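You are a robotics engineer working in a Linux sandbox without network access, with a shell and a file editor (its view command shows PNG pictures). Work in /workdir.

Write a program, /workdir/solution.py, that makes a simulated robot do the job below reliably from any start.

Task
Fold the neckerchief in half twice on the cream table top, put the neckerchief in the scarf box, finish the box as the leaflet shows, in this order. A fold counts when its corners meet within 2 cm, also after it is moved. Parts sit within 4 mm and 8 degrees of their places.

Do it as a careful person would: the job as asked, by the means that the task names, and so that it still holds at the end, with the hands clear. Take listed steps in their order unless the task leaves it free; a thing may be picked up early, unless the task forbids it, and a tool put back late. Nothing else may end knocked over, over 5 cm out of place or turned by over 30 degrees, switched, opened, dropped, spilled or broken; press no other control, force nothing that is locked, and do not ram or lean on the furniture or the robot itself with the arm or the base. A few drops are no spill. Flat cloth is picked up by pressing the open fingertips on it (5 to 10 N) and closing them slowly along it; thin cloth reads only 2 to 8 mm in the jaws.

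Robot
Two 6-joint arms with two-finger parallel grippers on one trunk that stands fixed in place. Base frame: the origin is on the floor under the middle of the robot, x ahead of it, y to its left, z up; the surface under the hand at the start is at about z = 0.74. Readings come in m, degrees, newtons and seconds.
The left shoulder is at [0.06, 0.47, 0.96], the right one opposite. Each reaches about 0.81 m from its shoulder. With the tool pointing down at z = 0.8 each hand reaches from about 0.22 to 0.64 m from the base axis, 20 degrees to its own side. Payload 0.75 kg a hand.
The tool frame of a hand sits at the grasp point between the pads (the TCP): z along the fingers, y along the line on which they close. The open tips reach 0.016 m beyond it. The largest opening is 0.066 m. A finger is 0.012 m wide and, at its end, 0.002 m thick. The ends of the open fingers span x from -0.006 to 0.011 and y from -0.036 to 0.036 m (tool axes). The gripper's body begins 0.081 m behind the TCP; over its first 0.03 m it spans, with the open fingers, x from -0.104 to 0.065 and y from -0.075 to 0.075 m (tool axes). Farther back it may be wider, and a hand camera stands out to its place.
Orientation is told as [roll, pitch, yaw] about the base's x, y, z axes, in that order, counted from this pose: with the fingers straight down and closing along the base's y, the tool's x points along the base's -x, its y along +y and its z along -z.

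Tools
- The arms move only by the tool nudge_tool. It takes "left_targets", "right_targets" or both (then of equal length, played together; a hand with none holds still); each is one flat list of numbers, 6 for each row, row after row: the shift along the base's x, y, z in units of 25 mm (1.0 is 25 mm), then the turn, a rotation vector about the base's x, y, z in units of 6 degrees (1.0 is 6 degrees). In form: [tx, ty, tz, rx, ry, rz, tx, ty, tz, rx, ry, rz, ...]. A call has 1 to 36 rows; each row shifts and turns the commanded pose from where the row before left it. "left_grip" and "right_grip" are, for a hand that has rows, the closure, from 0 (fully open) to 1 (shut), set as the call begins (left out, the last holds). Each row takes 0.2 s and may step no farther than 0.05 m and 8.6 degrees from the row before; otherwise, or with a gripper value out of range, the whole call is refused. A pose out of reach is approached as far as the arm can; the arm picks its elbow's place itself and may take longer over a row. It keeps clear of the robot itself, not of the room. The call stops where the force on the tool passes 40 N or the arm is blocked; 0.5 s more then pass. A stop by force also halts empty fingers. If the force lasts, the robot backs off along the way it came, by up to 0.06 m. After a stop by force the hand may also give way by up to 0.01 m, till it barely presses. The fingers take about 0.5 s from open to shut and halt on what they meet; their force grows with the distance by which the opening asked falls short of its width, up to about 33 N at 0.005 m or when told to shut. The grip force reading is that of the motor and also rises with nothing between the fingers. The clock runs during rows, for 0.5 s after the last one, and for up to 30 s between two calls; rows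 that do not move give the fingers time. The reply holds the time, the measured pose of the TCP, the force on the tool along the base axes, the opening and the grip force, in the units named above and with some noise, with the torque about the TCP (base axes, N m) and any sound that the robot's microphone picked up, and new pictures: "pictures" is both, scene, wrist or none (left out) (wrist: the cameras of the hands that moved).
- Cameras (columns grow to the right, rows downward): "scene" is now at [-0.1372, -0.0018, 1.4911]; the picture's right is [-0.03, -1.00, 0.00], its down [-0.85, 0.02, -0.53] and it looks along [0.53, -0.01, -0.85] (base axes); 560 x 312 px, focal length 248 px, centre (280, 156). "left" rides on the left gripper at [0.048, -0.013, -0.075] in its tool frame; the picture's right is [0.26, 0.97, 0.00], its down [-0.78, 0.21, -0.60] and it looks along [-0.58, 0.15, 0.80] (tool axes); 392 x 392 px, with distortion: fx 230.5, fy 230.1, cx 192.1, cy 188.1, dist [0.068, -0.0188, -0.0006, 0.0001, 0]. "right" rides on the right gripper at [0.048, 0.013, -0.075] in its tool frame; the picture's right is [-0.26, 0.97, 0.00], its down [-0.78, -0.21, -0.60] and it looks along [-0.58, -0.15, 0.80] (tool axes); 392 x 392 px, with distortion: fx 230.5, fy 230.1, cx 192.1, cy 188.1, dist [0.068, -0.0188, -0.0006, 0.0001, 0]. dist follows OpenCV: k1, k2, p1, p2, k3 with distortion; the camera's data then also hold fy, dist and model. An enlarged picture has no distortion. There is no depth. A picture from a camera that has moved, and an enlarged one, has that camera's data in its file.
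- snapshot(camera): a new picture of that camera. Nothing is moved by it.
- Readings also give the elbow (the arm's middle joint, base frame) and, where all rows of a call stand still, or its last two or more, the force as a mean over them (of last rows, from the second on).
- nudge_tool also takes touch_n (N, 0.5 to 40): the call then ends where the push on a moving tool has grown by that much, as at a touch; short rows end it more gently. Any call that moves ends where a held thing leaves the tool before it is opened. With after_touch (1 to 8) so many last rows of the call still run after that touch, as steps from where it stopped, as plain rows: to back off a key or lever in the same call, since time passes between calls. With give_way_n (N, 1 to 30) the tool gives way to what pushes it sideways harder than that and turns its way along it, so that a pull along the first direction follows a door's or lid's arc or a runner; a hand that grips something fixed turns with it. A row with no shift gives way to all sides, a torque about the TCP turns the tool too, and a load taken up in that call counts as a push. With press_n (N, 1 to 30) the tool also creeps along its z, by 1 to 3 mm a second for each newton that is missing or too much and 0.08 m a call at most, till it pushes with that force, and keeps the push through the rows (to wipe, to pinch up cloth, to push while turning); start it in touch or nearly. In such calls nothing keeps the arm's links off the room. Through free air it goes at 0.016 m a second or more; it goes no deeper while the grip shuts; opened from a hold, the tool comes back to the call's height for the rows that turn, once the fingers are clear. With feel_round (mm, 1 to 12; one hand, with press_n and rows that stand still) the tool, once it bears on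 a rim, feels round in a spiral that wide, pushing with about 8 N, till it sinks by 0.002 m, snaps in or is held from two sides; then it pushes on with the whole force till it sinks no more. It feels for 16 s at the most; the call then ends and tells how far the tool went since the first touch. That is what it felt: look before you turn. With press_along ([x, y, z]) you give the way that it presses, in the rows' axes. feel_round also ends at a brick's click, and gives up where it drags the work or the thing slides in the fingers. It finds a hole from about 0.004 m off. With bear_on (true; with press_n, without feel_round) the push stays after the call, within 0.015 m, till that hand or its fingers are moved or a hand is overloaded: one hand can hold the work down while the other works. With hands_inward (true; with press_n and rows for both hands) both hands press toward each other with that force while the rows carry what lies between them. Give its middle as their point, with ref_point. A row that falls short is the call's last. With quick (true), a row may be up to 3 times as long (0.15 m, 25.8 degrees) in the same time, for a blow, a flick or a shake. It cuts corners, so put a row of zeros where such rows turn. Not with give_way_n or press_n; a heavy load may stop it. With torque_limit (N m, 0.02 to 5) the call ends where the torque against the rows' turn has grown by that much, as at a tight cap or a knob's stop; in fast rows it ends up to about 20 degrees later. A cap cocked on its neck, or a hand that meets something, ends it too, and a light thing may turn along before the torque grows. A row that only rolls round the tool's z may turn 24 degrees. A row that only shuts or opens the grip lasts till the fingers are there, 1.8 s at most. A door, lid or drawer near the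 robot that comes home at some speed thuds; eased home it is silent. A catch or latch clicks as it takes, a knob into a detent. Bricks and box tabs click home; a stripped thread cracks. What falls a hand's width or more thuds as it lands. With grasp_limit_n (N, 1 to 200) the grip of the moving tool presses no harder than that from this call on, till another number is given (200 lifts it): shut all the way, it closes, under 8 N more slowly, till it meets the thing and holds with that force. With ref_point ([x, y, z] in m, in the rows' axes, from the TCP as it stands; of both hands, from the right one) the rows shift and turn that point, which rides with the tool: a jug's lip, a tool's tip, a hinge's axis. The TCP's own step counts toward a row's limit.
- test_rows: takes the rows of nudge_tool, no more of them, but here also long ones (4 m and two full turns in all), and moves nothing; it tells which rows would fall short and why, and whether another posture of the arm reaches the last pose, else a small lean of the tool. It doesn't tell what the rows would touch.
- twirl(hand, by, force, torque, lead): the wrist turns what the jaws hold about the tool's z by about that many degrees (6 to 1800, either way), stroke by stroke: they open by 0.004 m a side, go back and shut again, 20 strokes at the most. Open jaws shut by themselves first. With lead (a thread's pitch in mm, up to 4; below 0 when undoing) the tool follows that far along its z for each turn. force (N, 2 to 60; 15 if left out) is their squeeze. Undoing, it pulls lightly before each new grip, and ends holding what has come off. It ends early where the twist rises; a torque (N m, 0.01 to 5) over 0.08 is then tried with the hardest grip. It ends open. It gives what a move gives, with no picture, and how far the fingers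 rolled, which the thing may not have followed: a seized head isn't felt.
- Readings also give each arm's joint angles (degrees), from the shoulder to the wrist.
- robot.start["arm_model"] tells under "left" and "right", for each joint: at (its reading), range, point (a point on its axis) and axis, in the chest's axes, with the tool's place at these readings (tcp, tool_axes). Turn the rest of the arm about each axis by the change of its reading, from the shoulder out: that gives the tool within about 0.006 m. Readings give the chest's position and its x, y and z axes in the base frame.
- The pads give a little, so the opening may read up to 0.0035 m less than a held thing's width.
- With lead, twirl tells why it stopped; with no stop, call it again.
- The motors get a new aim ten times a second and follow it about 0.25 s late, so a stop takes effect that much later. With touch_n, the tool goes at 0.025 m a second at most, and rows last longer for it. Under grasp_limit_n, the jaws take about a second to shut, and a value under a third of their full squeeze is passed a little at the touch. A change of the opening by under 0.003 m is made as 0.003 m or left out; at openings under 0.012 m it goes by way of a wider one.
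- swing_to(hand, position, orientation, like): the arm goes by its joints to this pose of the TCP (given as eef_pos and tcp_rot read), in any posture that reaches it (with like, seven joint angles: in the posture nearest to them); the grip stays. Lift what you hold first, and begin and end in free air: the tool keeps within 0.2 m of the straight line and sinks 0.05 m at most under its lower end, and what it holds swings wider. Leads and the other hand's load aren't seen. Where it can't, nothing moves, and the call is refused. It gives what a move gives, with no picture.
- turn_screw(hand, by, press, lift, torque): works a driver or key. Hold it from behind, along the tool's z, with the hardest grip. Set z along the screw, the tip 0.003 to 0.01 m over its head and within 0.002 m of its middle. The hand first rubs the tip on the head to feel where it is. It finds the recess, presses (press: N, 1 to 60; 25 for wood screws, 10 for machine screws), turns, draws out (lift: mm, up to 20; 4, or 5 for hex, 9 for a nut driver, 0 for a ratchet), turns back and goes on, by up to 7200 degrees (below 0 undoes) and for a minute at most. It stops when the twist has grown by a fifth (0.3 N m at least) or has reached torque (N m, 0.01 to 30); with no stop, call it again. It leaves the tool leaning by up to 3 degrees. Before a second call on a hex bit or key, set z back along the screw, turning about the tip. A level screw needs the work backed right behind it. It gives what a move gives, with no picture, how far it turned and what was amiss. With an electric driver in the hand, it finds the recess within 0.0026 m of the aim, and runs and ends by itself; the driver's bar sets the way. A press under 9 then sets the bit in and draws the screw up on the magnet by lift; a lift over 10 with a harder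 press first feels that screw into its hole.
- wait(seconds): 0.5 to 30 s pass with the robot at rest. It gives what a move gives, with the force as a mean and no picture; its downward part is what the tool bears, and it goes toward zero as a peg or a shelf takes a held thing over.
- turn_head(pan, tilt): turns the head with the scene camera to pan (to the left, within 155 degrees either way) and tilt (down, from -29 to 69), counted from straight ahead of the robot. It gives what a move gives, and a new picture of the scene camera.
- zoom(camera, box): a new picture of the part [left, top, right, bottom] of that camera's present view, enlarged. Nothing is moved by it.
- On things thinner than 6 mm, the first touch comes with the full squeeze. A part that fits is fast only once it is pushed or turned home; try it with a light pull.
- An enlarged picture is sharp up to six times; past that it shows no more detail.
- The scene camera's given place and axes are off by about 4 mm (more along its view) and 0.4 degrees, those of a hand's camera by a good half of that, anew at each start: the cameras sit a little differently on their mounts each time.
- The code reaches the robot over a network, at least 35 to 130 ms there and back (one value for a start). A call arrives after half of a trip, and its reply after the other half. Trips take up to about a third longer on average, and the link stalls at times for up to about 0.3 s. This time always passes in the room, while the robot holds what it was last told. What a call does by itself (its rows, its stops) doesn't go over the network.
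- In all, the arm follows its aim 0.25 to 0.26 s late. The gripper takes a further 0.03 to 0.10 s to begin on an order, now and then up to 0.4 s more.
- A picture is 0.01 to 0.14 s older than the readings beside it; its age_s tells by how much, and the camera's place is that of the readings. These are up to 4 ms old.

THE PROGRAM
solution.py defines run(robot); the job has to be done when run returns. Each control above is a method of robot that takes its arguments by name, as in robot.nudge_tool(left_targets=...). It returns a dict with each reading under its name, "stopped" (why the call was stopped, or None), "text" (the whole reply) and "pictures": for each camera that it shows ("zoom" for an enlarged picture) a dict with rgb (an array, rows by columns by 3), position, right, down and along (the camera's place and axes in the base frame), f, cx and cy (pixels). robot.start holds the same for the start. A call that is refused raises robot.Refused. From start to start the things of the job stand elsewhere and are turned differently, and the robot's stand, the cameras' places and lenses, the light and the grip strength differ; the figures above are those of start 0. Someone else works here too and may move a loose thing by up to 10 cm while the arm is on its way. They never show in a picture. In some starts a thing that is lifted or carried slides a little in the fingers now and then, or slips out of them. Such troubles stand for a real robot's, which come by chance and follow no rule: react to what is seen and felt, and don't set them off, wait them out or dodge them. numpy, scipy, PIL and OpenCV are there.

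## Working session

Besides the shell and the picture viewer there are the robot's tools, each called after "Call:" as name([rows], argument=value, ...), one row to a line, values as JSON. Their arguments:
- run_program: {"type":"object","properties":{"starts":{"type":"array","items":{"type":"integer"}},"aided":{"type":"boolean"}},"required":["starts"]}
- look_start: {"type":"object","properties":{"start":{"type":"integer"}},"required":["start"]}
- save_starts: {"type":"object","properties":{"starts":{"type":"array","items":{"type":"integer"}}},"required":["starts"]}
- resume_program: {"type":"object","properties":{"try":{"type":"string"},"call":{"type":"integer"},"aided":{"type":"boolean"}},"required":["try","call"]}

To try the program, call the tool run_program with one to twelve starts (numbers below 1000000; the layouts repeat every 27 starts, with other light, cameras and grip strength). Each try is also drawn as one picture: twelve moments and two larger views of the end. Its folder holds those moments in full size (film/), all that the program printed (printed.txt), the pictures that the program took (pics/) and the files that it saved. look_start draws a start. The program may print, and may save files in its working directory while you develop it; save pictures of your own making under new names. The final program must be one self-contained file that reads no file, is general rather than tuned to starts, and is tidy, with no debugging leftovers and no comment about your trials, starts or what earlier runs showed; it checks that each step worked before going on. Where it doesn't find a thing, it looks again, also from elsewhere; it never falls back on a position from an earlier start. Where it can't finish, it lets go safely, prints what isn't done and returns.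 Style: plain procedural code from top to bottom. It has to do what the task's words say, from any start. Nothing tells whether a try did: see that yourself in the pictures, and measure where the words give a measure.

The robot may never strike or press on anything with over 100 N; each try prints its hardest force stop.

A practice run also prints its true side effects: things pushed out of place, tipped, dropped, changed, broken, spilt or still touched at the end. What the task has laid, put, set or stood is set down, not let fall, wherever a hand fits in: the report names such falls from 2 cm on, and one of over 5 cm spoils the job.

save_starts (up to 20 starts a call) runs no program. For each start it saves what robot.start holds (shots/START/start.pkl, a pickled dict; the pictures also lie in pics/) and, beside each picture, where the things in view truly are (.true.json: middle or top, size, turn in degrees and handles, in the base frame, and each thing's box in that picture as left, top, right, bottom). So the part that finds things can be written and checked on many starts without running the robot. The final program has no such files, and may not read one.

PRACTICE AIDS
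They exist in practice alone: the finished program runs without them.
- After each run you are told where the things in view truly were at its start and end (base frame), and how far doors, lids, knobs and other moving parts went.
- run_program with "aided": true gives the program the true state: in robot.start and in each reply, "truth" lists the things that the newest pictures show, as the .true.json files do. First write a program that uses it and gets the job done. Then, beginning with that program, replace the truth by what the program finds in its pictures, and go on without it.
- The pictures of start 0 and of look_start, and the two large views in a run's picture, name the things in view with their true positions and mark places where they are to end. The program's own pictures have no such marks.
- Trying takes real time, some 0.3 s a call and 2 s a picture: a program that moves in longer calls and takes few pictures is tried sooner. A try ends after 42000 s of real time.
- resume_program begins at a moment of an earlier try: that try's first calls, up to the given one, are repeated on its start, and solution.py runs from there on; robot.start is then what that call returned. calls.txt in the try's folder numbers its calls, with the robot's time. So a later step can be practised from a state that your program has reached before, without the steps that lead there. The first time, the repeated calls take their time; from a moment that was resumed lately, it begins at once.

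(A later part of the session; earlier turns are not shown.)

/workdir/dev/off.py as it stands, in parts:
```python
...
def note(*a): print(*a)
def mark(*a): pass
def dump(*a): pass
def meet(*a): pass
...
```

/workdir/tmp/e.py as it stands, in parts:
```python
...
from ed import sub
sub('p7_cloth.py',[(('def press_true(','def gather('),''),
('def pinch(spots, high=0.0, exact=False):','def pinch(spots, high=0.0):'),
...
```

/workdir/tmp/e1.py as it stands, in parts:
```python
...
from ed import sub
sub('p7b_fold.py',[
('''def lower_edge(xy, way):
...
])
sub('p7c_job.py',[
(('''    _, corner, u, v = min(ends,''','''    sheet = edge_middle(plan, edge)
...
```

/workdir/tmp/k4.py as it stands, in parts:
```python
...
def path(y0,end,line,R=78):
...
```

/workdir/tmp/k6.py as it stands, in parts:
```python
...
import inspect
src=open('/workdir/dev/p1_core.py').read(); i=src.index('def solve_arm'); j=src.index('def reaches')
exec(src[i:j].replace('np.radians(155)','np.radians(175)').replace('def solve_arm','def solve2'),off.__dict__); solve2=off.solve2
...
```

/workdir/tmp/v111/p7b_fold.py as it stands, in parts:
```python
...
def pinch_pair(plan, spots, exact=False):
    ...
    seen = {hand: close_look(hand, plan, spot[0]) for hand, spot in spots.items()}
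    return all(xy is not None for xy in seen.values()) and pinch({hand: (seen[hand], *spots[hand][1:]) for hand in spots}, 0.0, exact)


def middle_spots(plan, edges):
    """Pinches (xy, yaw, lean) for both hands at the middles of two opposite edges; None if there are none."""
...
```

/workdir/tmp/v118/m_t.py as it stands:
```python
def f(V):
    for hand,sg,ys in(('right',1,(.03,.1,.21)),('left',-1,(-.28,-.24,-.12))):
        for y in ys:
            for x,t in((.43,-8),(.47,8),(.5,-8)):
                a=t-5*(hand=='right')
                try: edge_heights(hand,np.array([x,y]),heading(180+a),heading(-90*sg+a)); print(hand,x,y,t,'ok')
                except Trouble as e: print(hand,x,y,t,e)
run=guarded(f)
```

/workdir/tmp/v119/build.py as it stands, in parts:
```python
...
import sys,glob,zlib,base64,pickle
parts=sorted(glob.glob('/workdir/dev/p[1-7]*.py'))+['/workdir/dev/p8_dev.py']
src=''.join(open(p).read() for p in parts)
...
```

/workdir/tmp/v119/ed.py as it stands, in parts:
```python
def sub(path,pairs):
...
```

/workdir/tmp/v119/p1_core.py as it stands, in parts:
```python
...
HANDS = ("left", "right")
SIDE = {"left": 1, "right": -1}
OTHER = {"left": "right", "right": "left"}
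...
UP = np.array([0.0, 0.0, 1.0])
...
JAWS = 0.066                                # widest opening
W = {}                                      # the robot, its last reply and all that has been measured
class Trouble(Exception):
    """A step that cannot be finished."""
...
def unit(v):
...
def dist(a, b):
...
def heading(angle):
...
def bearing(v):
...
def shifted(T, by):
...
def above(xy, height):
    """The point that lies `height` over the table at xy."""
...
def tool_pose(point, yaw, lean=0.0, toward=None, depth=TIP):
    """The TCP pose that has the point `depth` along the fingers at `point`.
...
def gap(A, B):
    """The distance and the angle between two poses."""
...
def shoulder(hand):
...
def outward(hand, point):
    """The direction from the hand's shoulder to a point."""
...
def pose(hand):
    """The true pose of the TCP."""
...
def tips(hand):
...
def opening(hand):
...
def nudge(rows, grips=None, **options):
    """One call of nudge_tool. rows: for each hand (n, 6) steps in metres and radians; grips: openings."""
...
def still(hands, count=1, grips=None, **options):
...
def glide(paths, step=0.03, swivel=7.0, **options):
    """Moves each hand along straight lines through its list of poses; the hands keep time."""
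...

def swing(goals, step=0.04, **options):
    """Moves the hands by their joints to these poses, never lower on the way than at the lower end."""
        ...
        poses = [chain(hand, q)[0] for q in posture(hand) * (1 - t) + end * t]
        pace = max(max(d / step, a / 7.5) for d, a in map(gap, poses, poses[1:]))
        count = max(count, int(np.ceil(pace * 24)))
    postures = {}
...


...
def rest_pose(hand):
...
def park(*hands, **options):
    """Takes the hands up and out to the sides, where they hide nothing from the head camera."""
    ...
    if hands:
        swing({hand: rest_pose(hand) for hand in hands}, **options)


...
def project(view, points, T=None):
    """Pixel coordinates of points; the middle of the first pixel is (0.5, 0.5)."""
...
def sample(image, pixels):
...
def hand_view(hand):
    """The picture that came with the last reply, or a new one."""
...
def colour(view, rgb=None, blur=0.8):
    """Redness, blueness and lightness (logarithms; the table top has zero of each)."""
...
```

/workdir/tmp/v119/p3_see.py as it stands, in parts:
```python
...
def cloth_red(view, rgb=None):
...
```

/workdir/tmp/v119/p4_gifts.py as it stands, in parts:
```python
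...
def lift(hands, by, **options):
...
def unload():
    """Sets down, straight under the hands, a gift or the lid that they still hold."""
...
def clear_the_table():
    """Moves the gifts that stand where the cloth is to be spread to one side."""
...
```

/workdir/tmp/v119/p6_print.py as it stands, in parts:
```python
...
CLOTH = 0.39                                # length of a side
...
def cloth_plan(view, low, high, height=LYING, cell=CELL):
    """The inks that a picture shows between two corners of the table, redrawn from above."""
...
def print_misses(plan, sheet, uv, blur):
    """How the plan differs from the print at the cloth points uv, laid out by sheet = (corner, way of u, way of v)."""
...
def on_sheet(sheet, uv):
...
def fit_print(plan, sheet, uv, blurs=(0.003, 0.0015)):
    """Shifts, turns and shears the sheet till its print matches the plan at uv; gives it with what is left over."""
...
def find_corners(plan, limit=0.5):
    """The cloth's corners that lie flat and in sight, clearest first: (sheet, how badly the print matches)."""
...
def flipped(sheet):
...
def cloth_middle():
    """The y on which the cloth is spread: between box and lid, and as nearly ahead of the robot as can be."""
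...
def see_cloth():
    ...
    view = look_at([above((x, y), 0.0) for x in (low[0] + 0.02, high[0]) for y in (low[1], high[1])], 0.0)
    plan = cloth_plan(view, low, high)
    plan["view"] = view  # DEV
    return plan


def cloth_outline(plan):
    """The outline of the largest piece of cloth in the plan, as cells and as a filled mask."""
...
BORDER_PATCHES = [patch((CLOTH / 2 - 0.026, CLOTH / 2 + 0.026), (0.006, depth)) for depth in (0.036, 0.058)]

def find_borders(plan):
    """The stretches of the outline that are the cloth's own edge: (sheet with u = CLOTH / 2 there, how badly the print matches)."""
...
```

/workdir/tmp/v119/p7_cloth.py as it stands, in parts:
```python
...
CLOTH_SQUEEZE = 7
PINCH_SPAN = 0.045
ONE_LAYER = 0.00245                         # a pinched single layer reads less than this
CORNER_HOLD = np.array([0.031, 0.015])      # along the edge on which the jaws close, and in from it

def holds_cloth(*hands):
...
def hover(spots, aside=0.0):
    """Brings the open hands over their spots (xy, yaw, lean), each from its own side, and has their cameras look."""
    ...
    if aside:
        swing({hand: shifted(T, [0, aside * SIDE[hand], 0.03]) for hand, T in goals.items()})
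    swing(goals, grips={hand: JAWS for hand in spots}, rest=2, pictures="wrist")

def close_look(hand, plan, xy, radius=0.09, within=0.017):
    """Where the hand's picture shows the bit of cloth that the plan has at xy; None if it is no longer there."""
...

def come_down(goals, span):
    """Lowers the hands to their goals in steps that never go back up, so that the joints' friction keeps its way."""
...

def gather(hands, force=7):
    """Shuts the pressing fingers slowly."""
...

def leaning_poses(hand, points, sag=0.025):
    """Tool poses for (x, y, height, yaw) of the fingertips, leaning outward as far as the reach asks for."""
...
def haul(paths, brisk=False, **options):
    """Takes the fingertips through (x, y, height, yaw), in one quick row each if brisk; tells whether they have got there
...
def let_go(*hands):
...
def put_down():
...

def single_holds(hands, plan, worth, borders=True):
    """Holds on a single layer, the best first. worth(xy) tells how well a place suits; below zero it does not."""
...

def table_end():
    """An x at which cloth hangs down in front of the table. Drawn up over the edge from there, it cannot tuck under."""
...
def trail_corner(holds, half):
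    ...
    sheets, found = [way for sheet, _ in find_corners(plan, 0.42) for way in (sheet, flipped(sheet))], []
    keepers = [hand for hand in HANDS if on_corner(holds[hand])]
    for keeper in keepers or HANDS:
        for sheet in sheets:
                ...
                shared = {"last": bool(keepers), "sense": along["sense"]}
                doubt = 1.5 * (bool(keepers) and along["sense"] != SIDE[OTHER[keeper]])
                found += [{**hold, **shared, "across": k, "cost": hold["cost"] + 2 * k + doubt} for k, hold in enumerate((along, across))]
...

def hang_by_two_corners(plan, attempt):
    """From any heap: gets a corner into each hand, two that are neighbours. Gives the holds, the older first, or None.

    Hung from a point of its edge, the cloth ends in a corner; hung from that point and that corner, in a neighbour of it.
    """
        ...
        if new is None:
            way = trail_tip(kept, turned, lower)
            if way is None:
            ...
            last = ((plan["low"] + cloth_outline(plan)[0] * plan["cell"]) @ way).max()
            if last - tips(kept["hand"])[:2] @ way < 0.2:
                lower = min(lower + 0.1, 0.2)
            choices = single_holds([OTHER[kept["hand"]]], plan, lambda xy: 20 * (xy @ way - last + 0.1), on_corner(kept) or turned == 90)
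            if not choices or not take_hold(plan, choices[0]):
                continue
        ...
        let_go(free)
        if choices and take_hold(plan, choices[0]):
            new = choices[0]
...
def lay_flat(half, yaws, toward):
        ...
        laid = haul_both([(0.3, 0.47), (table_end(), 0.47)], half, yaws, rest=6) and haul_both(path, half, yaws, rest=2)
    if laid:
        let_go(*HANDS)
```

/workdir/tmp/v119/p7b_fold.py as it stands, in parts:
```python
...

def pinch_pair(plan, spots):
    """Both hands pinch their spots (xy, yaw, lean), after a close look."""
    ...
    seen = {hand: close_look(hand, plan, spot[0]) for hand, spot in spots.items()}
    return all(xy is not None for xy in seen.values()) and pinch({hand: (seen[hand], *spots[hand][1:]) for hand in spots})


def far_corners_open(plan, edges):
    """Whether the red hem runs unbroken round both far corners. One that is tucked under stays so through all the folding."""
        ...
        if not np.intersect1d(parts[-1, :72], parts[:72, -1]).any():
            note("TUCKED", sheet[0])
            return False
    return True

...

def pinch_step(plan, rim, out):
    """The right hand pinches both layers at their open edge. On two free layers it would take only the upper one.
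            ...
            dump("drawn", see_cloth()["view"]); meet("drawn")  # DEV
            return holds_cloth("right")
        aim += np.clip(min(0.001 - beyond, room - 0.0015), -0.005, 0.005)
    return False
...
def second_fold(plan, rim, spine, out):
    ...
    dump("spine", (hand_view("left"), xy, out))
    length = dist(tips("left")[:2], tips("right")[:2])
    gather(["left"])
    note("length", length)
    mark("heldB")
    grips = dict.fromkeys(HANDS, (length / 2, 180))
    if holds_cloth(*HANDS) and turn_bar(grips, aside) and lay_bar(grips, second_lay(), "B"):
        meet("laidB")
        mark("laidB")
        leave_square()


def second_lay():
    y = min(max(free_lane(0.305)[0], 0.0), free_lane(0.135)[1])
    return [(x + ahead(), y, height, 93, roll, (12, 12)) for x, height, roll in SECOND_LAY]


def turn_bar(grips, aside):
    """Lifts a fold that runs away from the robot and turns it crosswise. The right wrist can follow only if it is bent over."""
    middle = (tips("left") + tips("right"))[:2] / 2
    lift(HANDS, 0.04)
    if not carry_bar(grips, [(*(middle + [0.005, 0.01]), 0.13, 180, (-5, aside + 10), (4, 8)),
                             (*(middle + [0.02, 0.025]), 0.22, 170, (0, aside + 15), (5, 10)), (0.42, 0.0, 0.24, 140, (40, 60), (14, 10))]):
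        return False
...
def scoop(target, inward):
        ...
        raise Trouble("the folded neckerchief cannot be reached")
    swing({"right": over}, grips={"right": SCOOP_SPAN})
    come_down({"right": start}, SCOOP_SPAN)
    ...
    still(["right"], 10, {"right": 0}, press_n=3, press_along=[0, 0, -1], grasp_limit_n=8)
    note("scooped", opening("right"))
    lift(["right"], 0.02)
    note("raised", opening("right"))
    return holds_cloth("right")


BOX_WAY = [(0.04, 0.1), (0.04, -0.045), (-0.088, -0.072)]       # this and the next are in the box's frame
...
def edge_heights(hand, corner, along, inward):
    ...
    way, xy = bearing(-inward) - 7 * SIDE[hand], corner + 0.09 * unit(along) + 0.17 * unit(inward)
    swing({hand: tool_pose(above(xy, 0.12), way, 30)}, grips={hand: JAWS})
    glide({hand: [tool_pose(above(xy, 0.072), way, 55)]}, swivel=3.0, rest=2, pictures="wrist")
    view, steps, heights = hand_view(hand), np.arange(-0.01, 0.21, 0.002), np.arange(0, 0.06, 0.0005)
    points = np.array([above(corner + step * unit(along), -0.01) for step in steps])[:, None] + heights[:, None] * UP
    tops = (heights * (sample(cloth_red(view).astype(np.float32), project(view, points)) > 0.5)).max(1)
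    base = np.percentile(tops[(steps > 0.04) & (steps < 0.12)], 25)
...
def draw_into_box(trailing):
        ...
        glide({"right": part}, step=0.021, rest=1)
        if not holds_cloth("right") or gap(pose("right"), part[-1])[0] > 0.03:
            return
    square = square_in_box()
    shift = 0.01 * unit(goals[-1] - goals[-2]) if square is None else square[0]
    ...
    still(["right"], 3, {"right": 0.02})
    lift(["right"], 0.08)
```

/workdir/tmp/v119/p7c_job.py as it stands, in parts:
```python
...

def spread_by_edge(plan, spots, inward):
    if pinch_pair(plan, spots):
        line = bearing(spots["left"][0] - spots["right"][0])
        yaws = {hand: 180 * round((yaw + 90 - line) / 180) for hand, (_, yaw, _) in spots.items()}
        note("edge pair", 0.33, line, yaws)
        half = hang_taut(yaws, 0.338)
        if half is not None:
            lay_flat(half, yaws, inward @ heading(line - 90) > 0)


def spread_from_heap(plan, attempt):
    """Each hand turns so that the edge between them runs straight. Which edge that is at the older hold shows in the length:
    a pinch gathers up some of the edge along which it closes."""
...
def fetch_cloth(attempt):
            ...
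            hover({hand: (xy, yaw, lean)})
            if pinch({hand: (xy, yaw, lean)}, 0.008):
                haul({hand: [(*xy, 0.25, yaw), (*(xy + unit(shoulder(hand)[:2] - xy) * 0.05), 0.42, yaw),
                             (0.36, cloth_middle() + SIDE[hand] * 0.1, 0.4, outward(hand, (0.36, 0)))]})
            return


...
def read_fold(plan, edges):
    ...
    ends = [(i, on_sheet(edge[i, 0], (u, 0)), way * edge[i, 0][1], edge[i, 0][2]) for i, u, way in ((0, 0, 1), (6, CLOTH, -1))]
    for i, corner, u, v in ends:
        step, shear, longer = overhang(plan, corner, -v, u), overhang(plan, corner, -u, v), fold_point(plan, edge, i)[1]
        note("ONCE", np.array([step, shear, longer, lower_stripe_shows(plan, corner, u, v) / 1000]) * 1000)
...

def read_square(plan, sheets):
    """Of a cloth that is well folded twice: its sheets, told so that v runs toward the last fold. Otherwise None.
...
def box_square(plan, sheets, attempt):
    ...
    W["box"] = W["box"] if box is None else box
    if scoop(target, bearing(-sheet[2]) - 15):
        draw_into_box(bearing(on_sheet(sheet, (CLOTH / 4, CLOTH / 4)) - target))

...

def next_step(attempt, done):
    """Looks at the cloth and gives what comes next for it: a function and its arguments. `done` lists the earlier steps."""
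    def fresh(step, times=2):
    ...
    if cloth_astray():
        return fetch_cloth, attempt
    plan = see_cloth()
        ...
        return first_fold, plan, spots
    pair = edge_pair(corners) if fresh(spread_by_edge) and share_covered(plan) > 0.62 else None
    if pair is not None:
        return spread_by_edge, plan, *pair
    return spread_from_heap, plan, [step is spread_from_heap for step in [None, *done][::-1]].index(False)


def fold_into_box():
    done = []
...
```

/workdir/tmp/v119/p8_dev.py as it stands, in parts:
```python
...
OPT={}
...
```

```bash
cd /workdir; cat dev/ed.py; cat > tmp/e120.py <<'E'
import sys; sys.path.insert(0,'/workdir/dev')
from ed import sub
sub('p1_core.py',[
('''def swing(goals, step=0.04, **options):''','''def swing(goals, **options):'''),
('''        pace = max(max(d / step, a / 7.5) for d, a in map(gap, poses, poses[1:]))
        count = max(count, int(np.ceil(pace * 24)))''','''        pace = max(max(d / 0.04, a / 7.5) for d, a in map(gap, poses, poses[1:]))
        count = max(count, int(np.ceil(pace * (12 if options.get("quick") else 24))))'''),
('''        swing({hand: rest_pose(hand) for hand in hands}, **options)''','''        swing({hand: rest_pose(hand) for hand in hands}, quick=True, **options)'''),
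])
sub('p6_print.py',[
(('def find_borders(plan):',None),'''def find_borders(plan, worth):
    """The stretches of the outline that are worth something: (sheet with u = CLOTH / 2 there, how badly the hem's print matches)."""
    outline = plan["low"] + cloth_outline(plan)[0] * plan["cell"]
    borders = []
    for k in (k for k in range(0, len(outline), 6) if worth(outline[k]) > 0):
        along = unit(outline[(k + 9) % len(outline)] - outline[k - 9])
        guess = np.array([outline[k] - CLOTH / 2 * along, along, heading(bearing(along) + 90)])
        sheet, miss = fit_print(plan, guess, BORDER_PATCHES[0])
        if miss < 0.55 and abs((on_sheet(sheet, (CLOTH / 2, 0)) - outline[k]) @ guess[2]) < 0.007:
            borders.append((sheet, miss + 0.4 * min((print_misses(plan, sheet, BORDER_PATCHES[1], 0.002) ** 2).sum(), 0.8)))
        else:
            borders.append((guess, 1.1))
    return borders
''')])
sub('p7_cloth.py',[
('''        swing({hand: shifted(T, [0, aside * SIDE[hand], 0.03]) for hand, T in goals.items()})
    swing(goals, grips={hand: JAWS for hand in spots}, rest=2, pictures="wrist")''','''        swing({hand: shifted(T, [0, aside * SIDE[hand], 0.03]) for hand, T in goals.items()}, quick=True)
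    swing(goals, grips={hand: JAWS for hand in spots}, quick=not aside, rest=2, pictures="wrist")'''),
(('def come_down(goals, span):','def gather('),'''def come_down(goals, span, exact=True):
    """Lowers the hands to their goals in steps that never go back up, so that the joints' friction keeps its way."""
    for _ in range(3):
        glide({hand: [shifted(T, UP * 0.04)] for hand, T in goals.items()}, step=0.02, grips=dict.fromkeys(goals, span))
        for room in (0.029, 0.021, 0.015, 0.01, 0.006, 0.003)[::1 if exact else 2]:
            glide({hand: [shifted(T, UP * min(room, pose(hand)[2, 3] - T[2, 3] - 0.0015))] for hand, T in goals.items()}, step=0.015)
        note("down", [(pose(hand) - T)[:3, 3] * 1000 for hand, T in goals.items()])
        if all(abs((pose(hand) - T)[:2, 3] @ T[:2, 1]) < (0.002 if exact else 0.0045) for hand, T in goals.items()):
            break


def press_on(spots, high=0.0, exact=True):
    """Presses the open fingertips evenly on the cloth at each spot (xy, yaw, lean)."""
    come_down({hand: tool_pose(above(xy, 0.002 + high), yaw, lean) for hand, (xy, yaw, lean) in spots.items()}, PINCH_SPAN, exact)
    still(spots, 8, **PRESS)
    level = {hand: np.r_[0, 0, 0, np.cross(UP, pose(hand)[:3, 1]) * pose(hand)[2, 1]] for hand in spots}
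    nudge({hand: [row] + [np.zeros(6)] * 3 for hand, row in level.items()}, **PRESS)
    note("pressed", [(tips(hand) - above(spots[hand][0], 0)) * 1000 for hand in spots])


'''),
(('def gather(hands, force=7):','def leaning_poses'),'''def gather(hands):
    """Shuts the pressing fingers slowly."""
    still(hands, 10, dict.fromkeys(hands, 0), grasp_limit_n=CLOTH_SQUEEZE, **PRESS)
    stuck = [hand for hand in hands if opening(hand) > 0.0055]
    if stuck:
        note("stuck", [opening(hand) for hand in hands])
        still(stuck, 5, dict.fromkeys(stuck, 0), grasp_limit_n=CLOTH_SQUEEZE + 2, **PRESS)
    note("pinched", [(hand, opening(hand)) for hand in hands])


def pinch(spots, high=0.0, exact=True):
    """Pinches the cloth at each spot (xy, yaw, lean) and lifts a little; tells whether the hands have it."""
    press_on(spots, high, exact)
    gather(list(spots))
    lift(spots, 0.04)
    note("lifted", [opening(hand) for hand in spots])
    return holds_cloth(*spots) and all(opening(hand) < JAMMED for hand in spots)


'''),
('''ONE_LAYER = 0.00245                         # a pinched single layer reads less than this
''','''PRESS = {"press_n": 7, "press_along": [0, 0, -1]}
ONE_LAYER = 0.00245                         # a pinched single layer reads less than this
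JAMMED = 0.007                              # and cloth that is wedged crosswise in the jaws more than this
'''),
(('def single_holds(','def table_end'),'''def best_holds(hands, plan, worth):
    """Holds at corners, or else on the outline, the best first. worth(xy) tells how well a place suits; below zero it does not."""
    corners = [way for sheet, _ in find_corners(plan, 0.42) if worth(sheet[0]) > 0 for way in (sheet, flipped(sheet))]
    holds = [hold for hand in hands for hold in corner_holds(hand, plan, corners)]
    if all(hold["cost"] > 4 for hold in holds):
        edges = [(sheet, 3 + 8 * miss - worth(on_sheet(sheet, (CLOTH / 2, 0)))) for sheet, miss in find_borders(plan, worth)]
        holds += [hold_on(hand, sheet, CLOTH / 2, doubt) for hand in hands for sheet, doubt in sorted(edges, key=lambda edge: edge[1])[:8]]
    return sorted((hold for hold in holds if hold["cost"] < np.inf), key=lambda hold: hold["cost"])


def take_hold(plan, hold, clean=False):
    """Pinches the cloth at a hold. A clean one has to be at its very spot and on one layer, or it is let go again."""
    hand, (xy, yaw, lean) = hold["hand"], hold["spot"]
    dump("tip", (plan["view"], [], hold["spot"]))
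    note("HOLD", hand, "corner" * hold["corner"], xy, "%.0f %.0f cost %.1f twist %.0f" % (yaw, lean, hold["cost"], hold["twist"]))
    hover({hand: hold["spot"]})
    seen = close_look(hand, plan, xy, 0.04, 0.012)
    hold["corner"] &= seen is not None
    if hold["corner"] or not clean:
        if pinch({hand: (xy if seen is None else seen, yaw, lean)}, 0.0, False) and (on_corner(hold) or not clean):
            return True
        lift([hand], -0.025)
        let_go(hand)
    park(hand)
    return False


'''),
('''    keepers = [hand for hand in HANDS if on_corner(holds[hand])]
    for keeper in keepers or HANDS:''','''    keepers = [hand for hand in holds if on_corner(holds[hand])]
    for rank, keeper in enumerate(keepers or sorted(HANDS, key=opening)):'''),
('''                doubt = 1.5 * (bool(keepers) and along["sense"] != SIDE[OTHER[keeper]])''','''                doubt = 1.5 * (rank + (bool(keepers) and along["sense"] != SIDE[OTHER[keeper]]))'''),
(('def hang_by_two_corners(plan, attempt):','            way = trail_tip('),'''def hang_by_two_corners(plan, failures):
    """From any heap: gets a corner into each hand, two that are neighbours. Gives the holds, the older first, or None.

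    Hung from a point of its edge, the cloth ends in a corner; hung from that point and that corner, in a neighbour of it.
    A bent corner is taken first, since the held ones end up inside the folds, where they are kept flat.
    """
    middle = np.median(W["cloth"], axis=0)
    choices = sorted(best_holds(HANDS, plan, lambda xy: 10 * dist(xy, middle)),
                     key=lambda hold: hold["cost"] - 4 * any(dist(hold["spot"][0], xy) < 0.06 for xy in plan["bent"]))
    choices = [hold for k, hold in enumerate(choices) if all(dist(hold["spot"][0], other["spot"][0]) > 0.015 for other in choices[:k])]
    if failures % 4 == 3 or not choices:
        fetch_cloth(failures // 2)
        return None
    kept, new, lower = choices[failures % 4 % len(choices)], None, 0.0
    if not take_hold(plan, kept):
        return None
    for turned in (0, 50, -40, 90, 0, 50):
        if new is None:
'''),
('''            if last - tips(kept["hand"])[:2] @ way < 0.2:
                lower = min(lower + 0.1, 0.2)
            choices = single_holds([OTHER[kept["hand"]]], plan, lambda xy: 20 * (xy @ way - last + 0.1), on_corner(kept) or turned == 90)''','''            if last - tips(kept["hand"])[:2] @ way < 0.2:
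                lower = min(lower + 0.1, 0.2)
                continue
            choices = best_holds([OTHER[kept["hand"]]], plan, lambda xy: 20 * (xy @ way - last + 0.1))'''),
('''        if choices and take_hold(plan, choices[0]):''','''        if choices and take_hold(plan, choices[0], clean=True):'''),
('''    if laid:
        let_go(*HANDS)''','''    if laid:
        let_go(*HANDS)
    return laid'''),
])
sub('p6_print.py',[('''    plan = cloth_plan(view, low, high)
    plan["view"] = view  # DEV
    return plan''','''    plan = cloth_plan(view, low, high)
    plan["view"] = view  # DEV
    plan["bent"] = []                       # corners that are found curled or tucked under
    return plan''')])
sub('p7b_fold.py',[
('''            note("TUCKED", sheet[0])
            return False
    return True''','''            note("TUCKED", sheet[0])
            plan["bent"].append(sheet[0])
    return not plan["bent"]'''),
('''def pinch_pair(plan, spots):''','''def pinch_pair(plan, spots, exact=True):'''),
('''for hand in spots})


def far_corners''','''for hand in spots}, 0.0, exact)


def far_corners'''),
('''            return holds_cloth("right")
        aim +=''','''            return opening("right") > FIRM
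        aim +='''),
('''def pinch_step(''','''FIRM = 0.00165                              # jaws that read less have only the very hem, and not evenly


def pinch_step('''),
(('''    length = dist(tips("left")[:2], tips("right")[:2])
    gather(["left"])''','def second_lay'),'''    gather(["left"])
    if opening("left") < 0.0027:            # they have only the fold itself: once more, farther in on the ridge that now stands
        lift(["left"], 0.007)
        still(["left"], 2, {"left": 0.02})
        glide({"left": [shifted(pose("left"), np.r_[0.013 * out, -0.002])]}, step=0.005)
        dump("regrip", (hand_view("left"), xy, out))
        still(["left"], 1, {"left": 0})
        note("pinched", (tips("left") - above(xy, 0)) * 1000, opening("left"))
    length = dist(tips("left")[:2], tips("right")[:2])
    note("length", length)
    mark("heldB")
    grips = dict.fromkeys(HANDS, (length / 2, 180))
    if not (holds_cloth(*HANDS) and turn_bar(grips, aside) and lay_bar(grips, second_lay(), "B")):
        return False
    meet("laidB")
    mark("laidB")
    leave_square()
    return True


'''),
('''    swing({hand: tool_pose(above(xy, 0.12), way, 30)}, grips={hand: JAWS})
    glide({hand: [tool_pose(above(xy, 0.072), way, 55)]}, swivel=3.0, rest=2, pictures="wrist")''','''    swing({hand: tool_pose(above(xy, 0.12), way, 30)}, grips={hand: JAWS}, quick=True)
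    glide({hand: [tool_pose(above(xy, 0.072), way, 55)]}, swivel=4.0, rest=2, pictures="wrist")'''),
('''sample(cloth_red(view).astype(np.float32), project(view, points))''','''sample((cloth_red(view) & (colour(view)[2] > -0.9)).astype(np.float32), project(view, points))'''),
('''    swing({"right": over}, grips={"right": SCOOP_SPAN})''','''    swing({"right": over}, grips={"right": SCOOP_SPAN}, quick=True)'''),
('''    note("scooped", opening("right"))
''','''    note("scooped", opening("right"))
    if opening("right") > JAMMED:
        still(["right"], 2, {"right": SCOOP_SPAN})
        glide({"right": [shifted(start, UP * 0.006)]}, step=0.008)
        return False
'''),
('''gap(pose("right"), part[-1])[0] > 0.03:
            return
''','''gap(pose("right"), part[-1])[0] > 0.03:
            return False
'''),
('''    lift(["right"], 0.08)''','''    lift(["right"], 0.08)
    return True'''),
])
sub('p7c_job.py',[
(('def spread_by_edge','    """Each hand turns'),'''def spread_by_edge(plan, spots, inward):
    if not pinch_pair(plan, spots, False):
        return False
    line = bearing(spots["left"][0] - spots["right"][0])
    yaws = {hand: 180 * round((yaw + 90 - line) / 180) for hand, (_, yaw, _) in spots.items()}
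    half = hang_taut(yaws, 0.338)
    return half is not None and lay_flat(half, yaws, inward @ heading(line - 90) > 0)


def spread_from_heap(plan, failures):
'''),
('''hang_by_two_corners(plan, attempt)
    if holds is None:
        return
''','''hang_by_two_corners(plan, failures)
    if holds is None:
        return False
'''),
('''    if half is not None:
        lay_flat(half, yaws(sense), True)''','''    return half is not None and lay_flat(half, yaws(sense), True)'''),
('''            if pinch({hand: (xy, yaw, lean)}, 0.008):
                haul({hand: [(*xy, 0.25, yaw), (*(xy + unit(shoulder(hand)[:2] - xy) * 0.05), 0.42, yaw),
                             (0.36, cloth_middle() + SIDE[hand] * 0.1, 0.4, outward(hand, (0.36, 0)))]})
            return
''','''            way = [(*xy, 0.25, yaw), (*(xy + unit(shoulder(hand)[:2] - xy) * 0.05), 0.42, yaw),
                   (0.36, cloth_middle() + SIDE[hand] * 0.1, 0.4, outward(hand, (0.36, 0)))]
            return pinch({hand: (xy, yaw, lean)}, 0.005, False) and haul({hand: way})
    return False
'''),
(('    for i, corner, u, v in ends:\n        step','def read_square'),'''    aside = 0                               # toward the middle of the lower layer
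    for i, corner, u, v in ends:
        step, shear, longer = overhang(plan, corner, -v, u), overhang(plan, corner, -u, v), fold_point(plan, edge, i)[1]
        note("ONCE", np.array([step, shear, longer, lower_stripe_shows(plan, corner, u, v) / 1000]) * 1000)
        if lower_stripe_shows(plan, corner, u, v) or not (-0.008 < step < 0.013 and shear < 0.01 and -0.005 < longer < 0.026):
            plan["bent"].append(corner)
            return None
        aside -= 0.4 * shear * u
    for hand, (_, corner, u, v) in zip(HANDS, sorted(ends, key=lambda end: end[1][1])):
        if edge_heights(hand, corner, v, u)[0] > 0.0078:    # a corner that curls up would tuck in, or stand off
            plan["bent"].append(corner)
            return None
    sheet = edge_middle(plan, edge)
    middle = on_sheet(sheet, (CLOTH / 2 + aside @ sheet[1], 0))
    return middle, fold_point(plan, edge, 3)[0], heading(bearing(sheet[1] * np.sign(sheet[1][1])) - 90)


'''),
('''    if scoop(target, bearing(-sheet[2]) - 15):
        draw_into_box(bearing(on_sheet(sheet, (CLOTH / 4, CLOTH / 4)) - target))''','''    return scoop(target, bearing(-sheet[2]) - 15) and draw_into_box(bearing(on_sheet(sheet, (CLOTH / 4, CLOTH / 4)) - target))'''),
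('''def next_step(attempt, done):
    """Looks at the cloth and gives what comes next for it: a function and its arguments. `done` lists the earlier steps."""''','''def next_step(done, failures):
    """Looks at the cloth and gives what comes next for it: a function and its arguments.

    `done` lists the earlier steps, of which the last so many were failures.
    """'''),
('return fetch_cloth, attempt','return fetch_cloth, done.count(fetch_cloth)'),
('''if fresh(spread_by_edge) and share_covered(plan) > 0.62 else None''','''if fresh(spread_by_edge) and share_covered(plan) > 0.62 and not plan["bent"] else None'''),
('''    return spread_from_heap, plan, [step is spread_from_heap for step in [None, *done][::-1]].index(False)''','''    return spread_from_heap, plan, failures'''),
(('def fold_into_box():',None),'''PATIENCE = 6500                             # seconds after which no more folding is begun


def fold_into_box():
    """Spreads and folds the cloth, anew whenever a fold is not good enough, till it lies folded in the box."""
    done, failures = [], 0
    while W["reply"]["time_s"] < PATIENCE and failures < 16:
        try:
            clear_the_table()
            mark("look")
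            if cloth_boxed():
                return
            step, *arguments = next_step(done, failures)
            if W["reply"]["time_s"] > OPT["until"]: break  # DEV
            if step is box_square and W["reply"]["time_s"] < OPT["box"]: note("STEP", "GOOD"); step, arguments = spread_from_heap, [arguments[0], 0]  # DEV
            done.append(step)
            note("STEP", step.__name__)
            failures = 0 if step(*arguments) else failures + 1
        except (Trouble, W["robot"].Refused) as trouble:
            note("TROUBLE", trouble, where())
            failures += 1
            unload()
        put_down()
    raise Trouble("the neckerchief is not folded and in the box")
'''),
])
E
python3 tmp/e120.py; grep -n "swing(\|park(\|single_holds\|peek(" dev/p[1-5]*.py dev/x_util.py| cut -c1-170; cat dev/m_t.py; cat dev/build.py
```

```text
def sub(path,pairs):
    path='/workdir/dev/'+path; s=open(path).read()
    for a,b in pairs:
        if isinstance(a,tuple):
            i=s.index(a[0]); j=s.index(a[1],i) if a[1] else len(s); s=s[:i]+b+s[j:]
        else:
            assert a in s,a; s=s.replace(a,b)
    open(path,'w').write(s)
dev/p1_core.py:280:def swing(goals, **options):
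dev/p1_core.py:340:def park(*hands, **options):
dev/p1_core.py:350:        swing({hand: rest_pose(hand) for hand in hands}, quick=True, **options)
dev/p2_calib.py:184:        park(*HANDS)
dev/p2_calib.py:199:            swing(goals, rest=3, pictures="wrist", grips={hand: JAWS for hand in goals})
dev/p2_calib.py:208:        park(*HANDS)
dev/p3_see.py:96:    park(*HANDS)
dev/p4_gifts.py:109:            swing({hand: high}, step=0.035)
dev/p4_gifts.py:110:    swing({hand: goal}, step=0.03, **options)
dev/p4_gifts.py:327:            swing({hand: T}, rest=2, pictures="wrist", grips={hand: JAWS})
dev/p4_gifts.py:329:            park(hand)
dev/p4_gifts.py:470:            park(*HANDS)
def run(robot):
    begin(robot)
    import glob
    v=pickle.load(open('/workdir/runs/118_start52/388_state.pkl','rb'))[0] if os.path.exists('/workdir/runs/118_start52/388_state.pkl') else pickle.load(open([f for f in glob.glob('/workdir/runs/118_start52/38*_state.pkl')][0],'rb'))[0]
    globals()['look_at']=lambda *a,**k:v
    W['left'].setdefault('tint',W['scene']['tint']); W['right'].setdefault('tint',W['scene']['tint'])
    eh=edge_heights
    def e2(*a): eh(*a); return 0,0
    globals()['edge_heights']=e2
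    globals()['close_look']=lambda hand,plan,xy,*a:xy
    le=lower_edge
    def l2(*a): le(*a); return .005
    globals()['lower_edge']=l2
    step,*a=next_step(0,[]); note(step.__name__); step(*a); put_down()
    for name in GIFTS:
        globals()['survey']=lambda:0; W['cloth']=np.zeros((0,2))
        pull_out(name); press_down(name); park(*HANDS)
    held=np.linalg.inv(tool_pose(above(pocket_place('lip balm'),.017),0))@flat_frame(pocket_place('lip balm'))
    swing({'right':tool_pose(above(pocket_place('lip balm'),.09),0)})
    note(push_home('right',held,pocket_place('lip balm'),POCKET_TOP,POCKET_FLOOR))
"""build.py main_file [mark.pkl] : concatenates dev/p*.py + main into solution.py"""
import sys,glob,zlib,base64,pickle
parts=sorted(glob.glob('/workdir/dev/p[1-7]*.py'))+['/workdir/dev/p8_dev.py']
src=''.join(open(p).read() for p in parts)
st={}
for f in sys.argv[2:]:
    b=open(f,'rb').read(); s,n=pickle.loads(b); print(f.split('/')[-2],'resume at call',n)
    s={k:v for k,v in s.items() if k!='overview'}; s['reply']={k:v for k,v in s['reply'].items() if k!='pictures'}
    st[tuple(s['reply']['left_joint angles'])+(s['reply']['time_s'],)]=base64.b64encode(zlib.compress(pickle.dumps((s,n)))).decode()
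src+="STATE = %r\n"%st+open("/workdir/dev/x_util.py").read()+open(sys.argv[1]).read()
compile(src,'solution.py','exec')
open('/workdir/solution.py','w').write(src)
```

```bash
cd /workdir && wc dev/p*.py dev/m_all.py dev/m_t.py && cat dev/m_all.py dev/m_t.py && grep -n "step=" dev/p*.py && grep -n "park(" dev/p*.py dev/m_all.py
```

```text
   468   2317  18302 dev/p1_core.py
   219   1403  11015 dev/p2_calib.py
   175   1274   9539 dev/p3_see.py
   487   3012  23115 dev/p4_gifts.py
   171   1110   8463 dev/p5_lid.py
   202   1374  10112 dev/p6_print.py
   347   2494  18884 dev/p7_cloth.py
   368   2496  19013 dev/p7b_fold.py
   205   1483  10913 dev/p7c_job.py
    83    406   3864 dev/p8_dev.py
    17     48    729 dev/m_all.py
    20     54   1134 dev/m_t.py
  2762  17471 135083 total
OPT.update(until=1350,steps=30,gifts=1150)
def run(robot):
    V=[]
    def stage(f,*a):
        try: f(*a); note('DONE',f.__name__,*a); return True
        except Exception as e:
            note('EXC',f.__name__,repr(e)[:200],where())
            try: put_down()
            except Exception as e: note('EXC2',repr(e)[:200],where())
    if begin(robot) and not stage(calibrate): return
    if stage(fold_into_box) and W['reply']['time_s']<OPT['gifts']:
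        mark('gifts')
        stage(pack_gifts)
        park(*HANDS); V.append(look_at(carton_corners('box',W['box']),.02)); meet('END'); mark('lid')
        stage(close_box); park(*HANDS)
    dump('x',V)
    if 'MOCK' not in globals(): W['robot'].turn_head(pan=0,tilt=-25)
def run(robot):
    begin(robot)
    import glob
    v=pickle.load(open('/workdir/runs/118_start52/388_state.pkl','rb'))[0] if os.path.exists('/workdir/runs/118_start52/388_state.pkl') else pickle.load(open([f for f in glob.glob('/workdir/runs/118_start52/38*_state.pkl')][0],'rb'))[0]
    globals()['look_at']=lambda *a,**k:v
    W['left'].setdefault('tint',W['scene']['tint']); W['right'].setdefault('tint',W['scene']['tint'])
    eh=edge_heights
    def e2(*a): eh(*a); return 0,0
    globals()['edge_heights']=e2
    globals()['close_look']=lambda hand,plan,xy,*a:xy
    le=lower_edge
    def l2(*a): le(*a); return .005
    globals()['lower_edge']=l2
    step,*a=next_step(0,[]); note(step.__name__); step(*a); put_down()
    for name in GIFTS:
        globals()['survey']=lambda:0; W['cloth']=np.zeros((0,2))
        pull_out(name); press_down(name); park(*HANDS)
    held=np.linalg.inv(tool_pose(above(pocket_place('lip balm'),.017),0))@flat_frame(pocket_place('lip balm'))
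    swing({'right':tool_pose(above(pocket_place('lip balm'),.09),0)})
    note(push_home('right',held,pocket_place('lip balm'),POCKET_TOP,POCKET_FLOOR))
dev/p1_core.py:263:def glide(paths, step=0.03, swivel=7.0, **options):
dev/p1_core.py:333:        glide({hand: [goals[hand]] for hand in off}, step=0.01, rest=1, **options)
dev/p4_gifts.py:53:    return glide({hand: [shifted(pose(hand), UP * by)] for hand in hands}, step=0.015, **options)
dev/p4_gifts.py:58:    glide({hand: [shifted(pose(hand), -by * pose(hand)[:3, 2])]}, step=0.015)
dev/p4_gifts.py:89:            glide({hand: [shifted(goal, UP * room)]}, step=0.008, rest=1)
dev/p4_gifts.py:109:            swing({hand: high}, step=0.035)
dev/p4_gifts.py:110:    swing({hand: goal}, step=0.03, **options)
dev/p4_gifts.py:194:    glide({hand: [near]}, step=0.015, rest=1, grips={hand: width + 0.02 + 0.0004 * abs(wrap(grip[0], 90))})
dev/p4_gifts.py:196:    glide({hand: [T]}, step=0.01, rest=1)
dev/p4_gifts.py:237:        glide({hand: poses}, step=0.021, rest=1)
dev/p4_gifts.py:273:        glide({hand: path}, step=0.012, rest=1)
dev/p4_gifts.py:373:        glide({hand: [seat(min(rim + room, height() - 0.002))]}, step=0.008, rest=1)
dev/p4_gifts.py:411:        glide({"right": [shifted(goal, UP * room)]}, step=0.01, rest=1)
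dev/p5_lid.py:99:    glide({hand: [shifted(T, UP * 0.025)]}, step=0.015, rest=1)
dev/p5_lid.py:101:    glide({hand: [T]}, step=0.008, rest=1)
dev/p5_lid.py:111:def carry_lid(hand, held, frames, step=0.02):
dev/p5_lid.py:113:    glide({hand: [T @ np.linalg.inv(held) for T in frames]}, step=step, rest=2, pictures="wrist")
dev/p7_cloth.py:62:        glide({hand: [shifted(T, UP * 0.04)] for hand, T in goals.items()}, step=0.02, grips=dict.fromkeys(goals, span))
dev/p7_cloth.py:64:            glide({hand: [shifted(T, UP * min(room, pose(hand)[2, 3] - T[2, 3] - 0.0015))] for hand, T in goals.items()}, step=0.015)
dev/p7_cloth.py:149:    glide({hand: [shifted(pose(hand), -0.07 * pose(hand)[:3, 2])] for hand in hands}, step=0.015)
dev/p7b_fold.py:83:def carry_bar(grips, path, step=0.03, **options):
dev/p7b_fold.py:103:           for hand in hands}, step=0.012)
dev/p7b_fold.py:182:    glide({"right": [fold_pose(tips("right")[:2], 0.016, yaw + 180, aside, 8)]}, step=0.01, rest=1)
dev/p7b_fold.py:195:        glide({"left": [shifted(pose("left"), np.r_[0.013 * out, -0.002])]}, step=0.005)
dev/p7b_fold.py:277:        glide({"right": [shifted(start, UP * 0.006)]}, step=0.008)
dev/p7b_fold.py:359:        glide({"right": part}, step=0.021, rest=1)
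dev/p7b_fold.py:365:    glide({"right": [tool_pose(above(apply(box, [*xy, 0]), 0.022), yaw)]}, step=0.01, rest=1)
dev/p1_core.py:340:def park(*hands, **options):
dev/p2_calib.py:184:        park(*HANDS)
dev/p2_calib.py:208:        park(*HANDS)
dev/p3_see.py:96:    park(*HANDS)
dev/p4_gifts.py:329:            park(hand)
dev/p4_gifts.py:470:            park(*HANDS)
dev/p7_cloth.py:158:    park(*(hand for hand in HANDS if hand not in holding))
dev/p7_cloth.py:167:            park(*holding)
dev/p7_cloth.py:210:    park(hand)
dev/p7_cloth.py:308:            park(free)
dev/p7b_fold.py:231:    park("right")
dev/p7b_fold.py:309:    park(hand)
dev/m_all.py:14:        park(*HANDS); V.append(look_at(carton_corners('box',W['box']),.02)); meet('END'); mark('lid')
dev/m_all.py:15:        stage(close_box); park(*HANDS)
```

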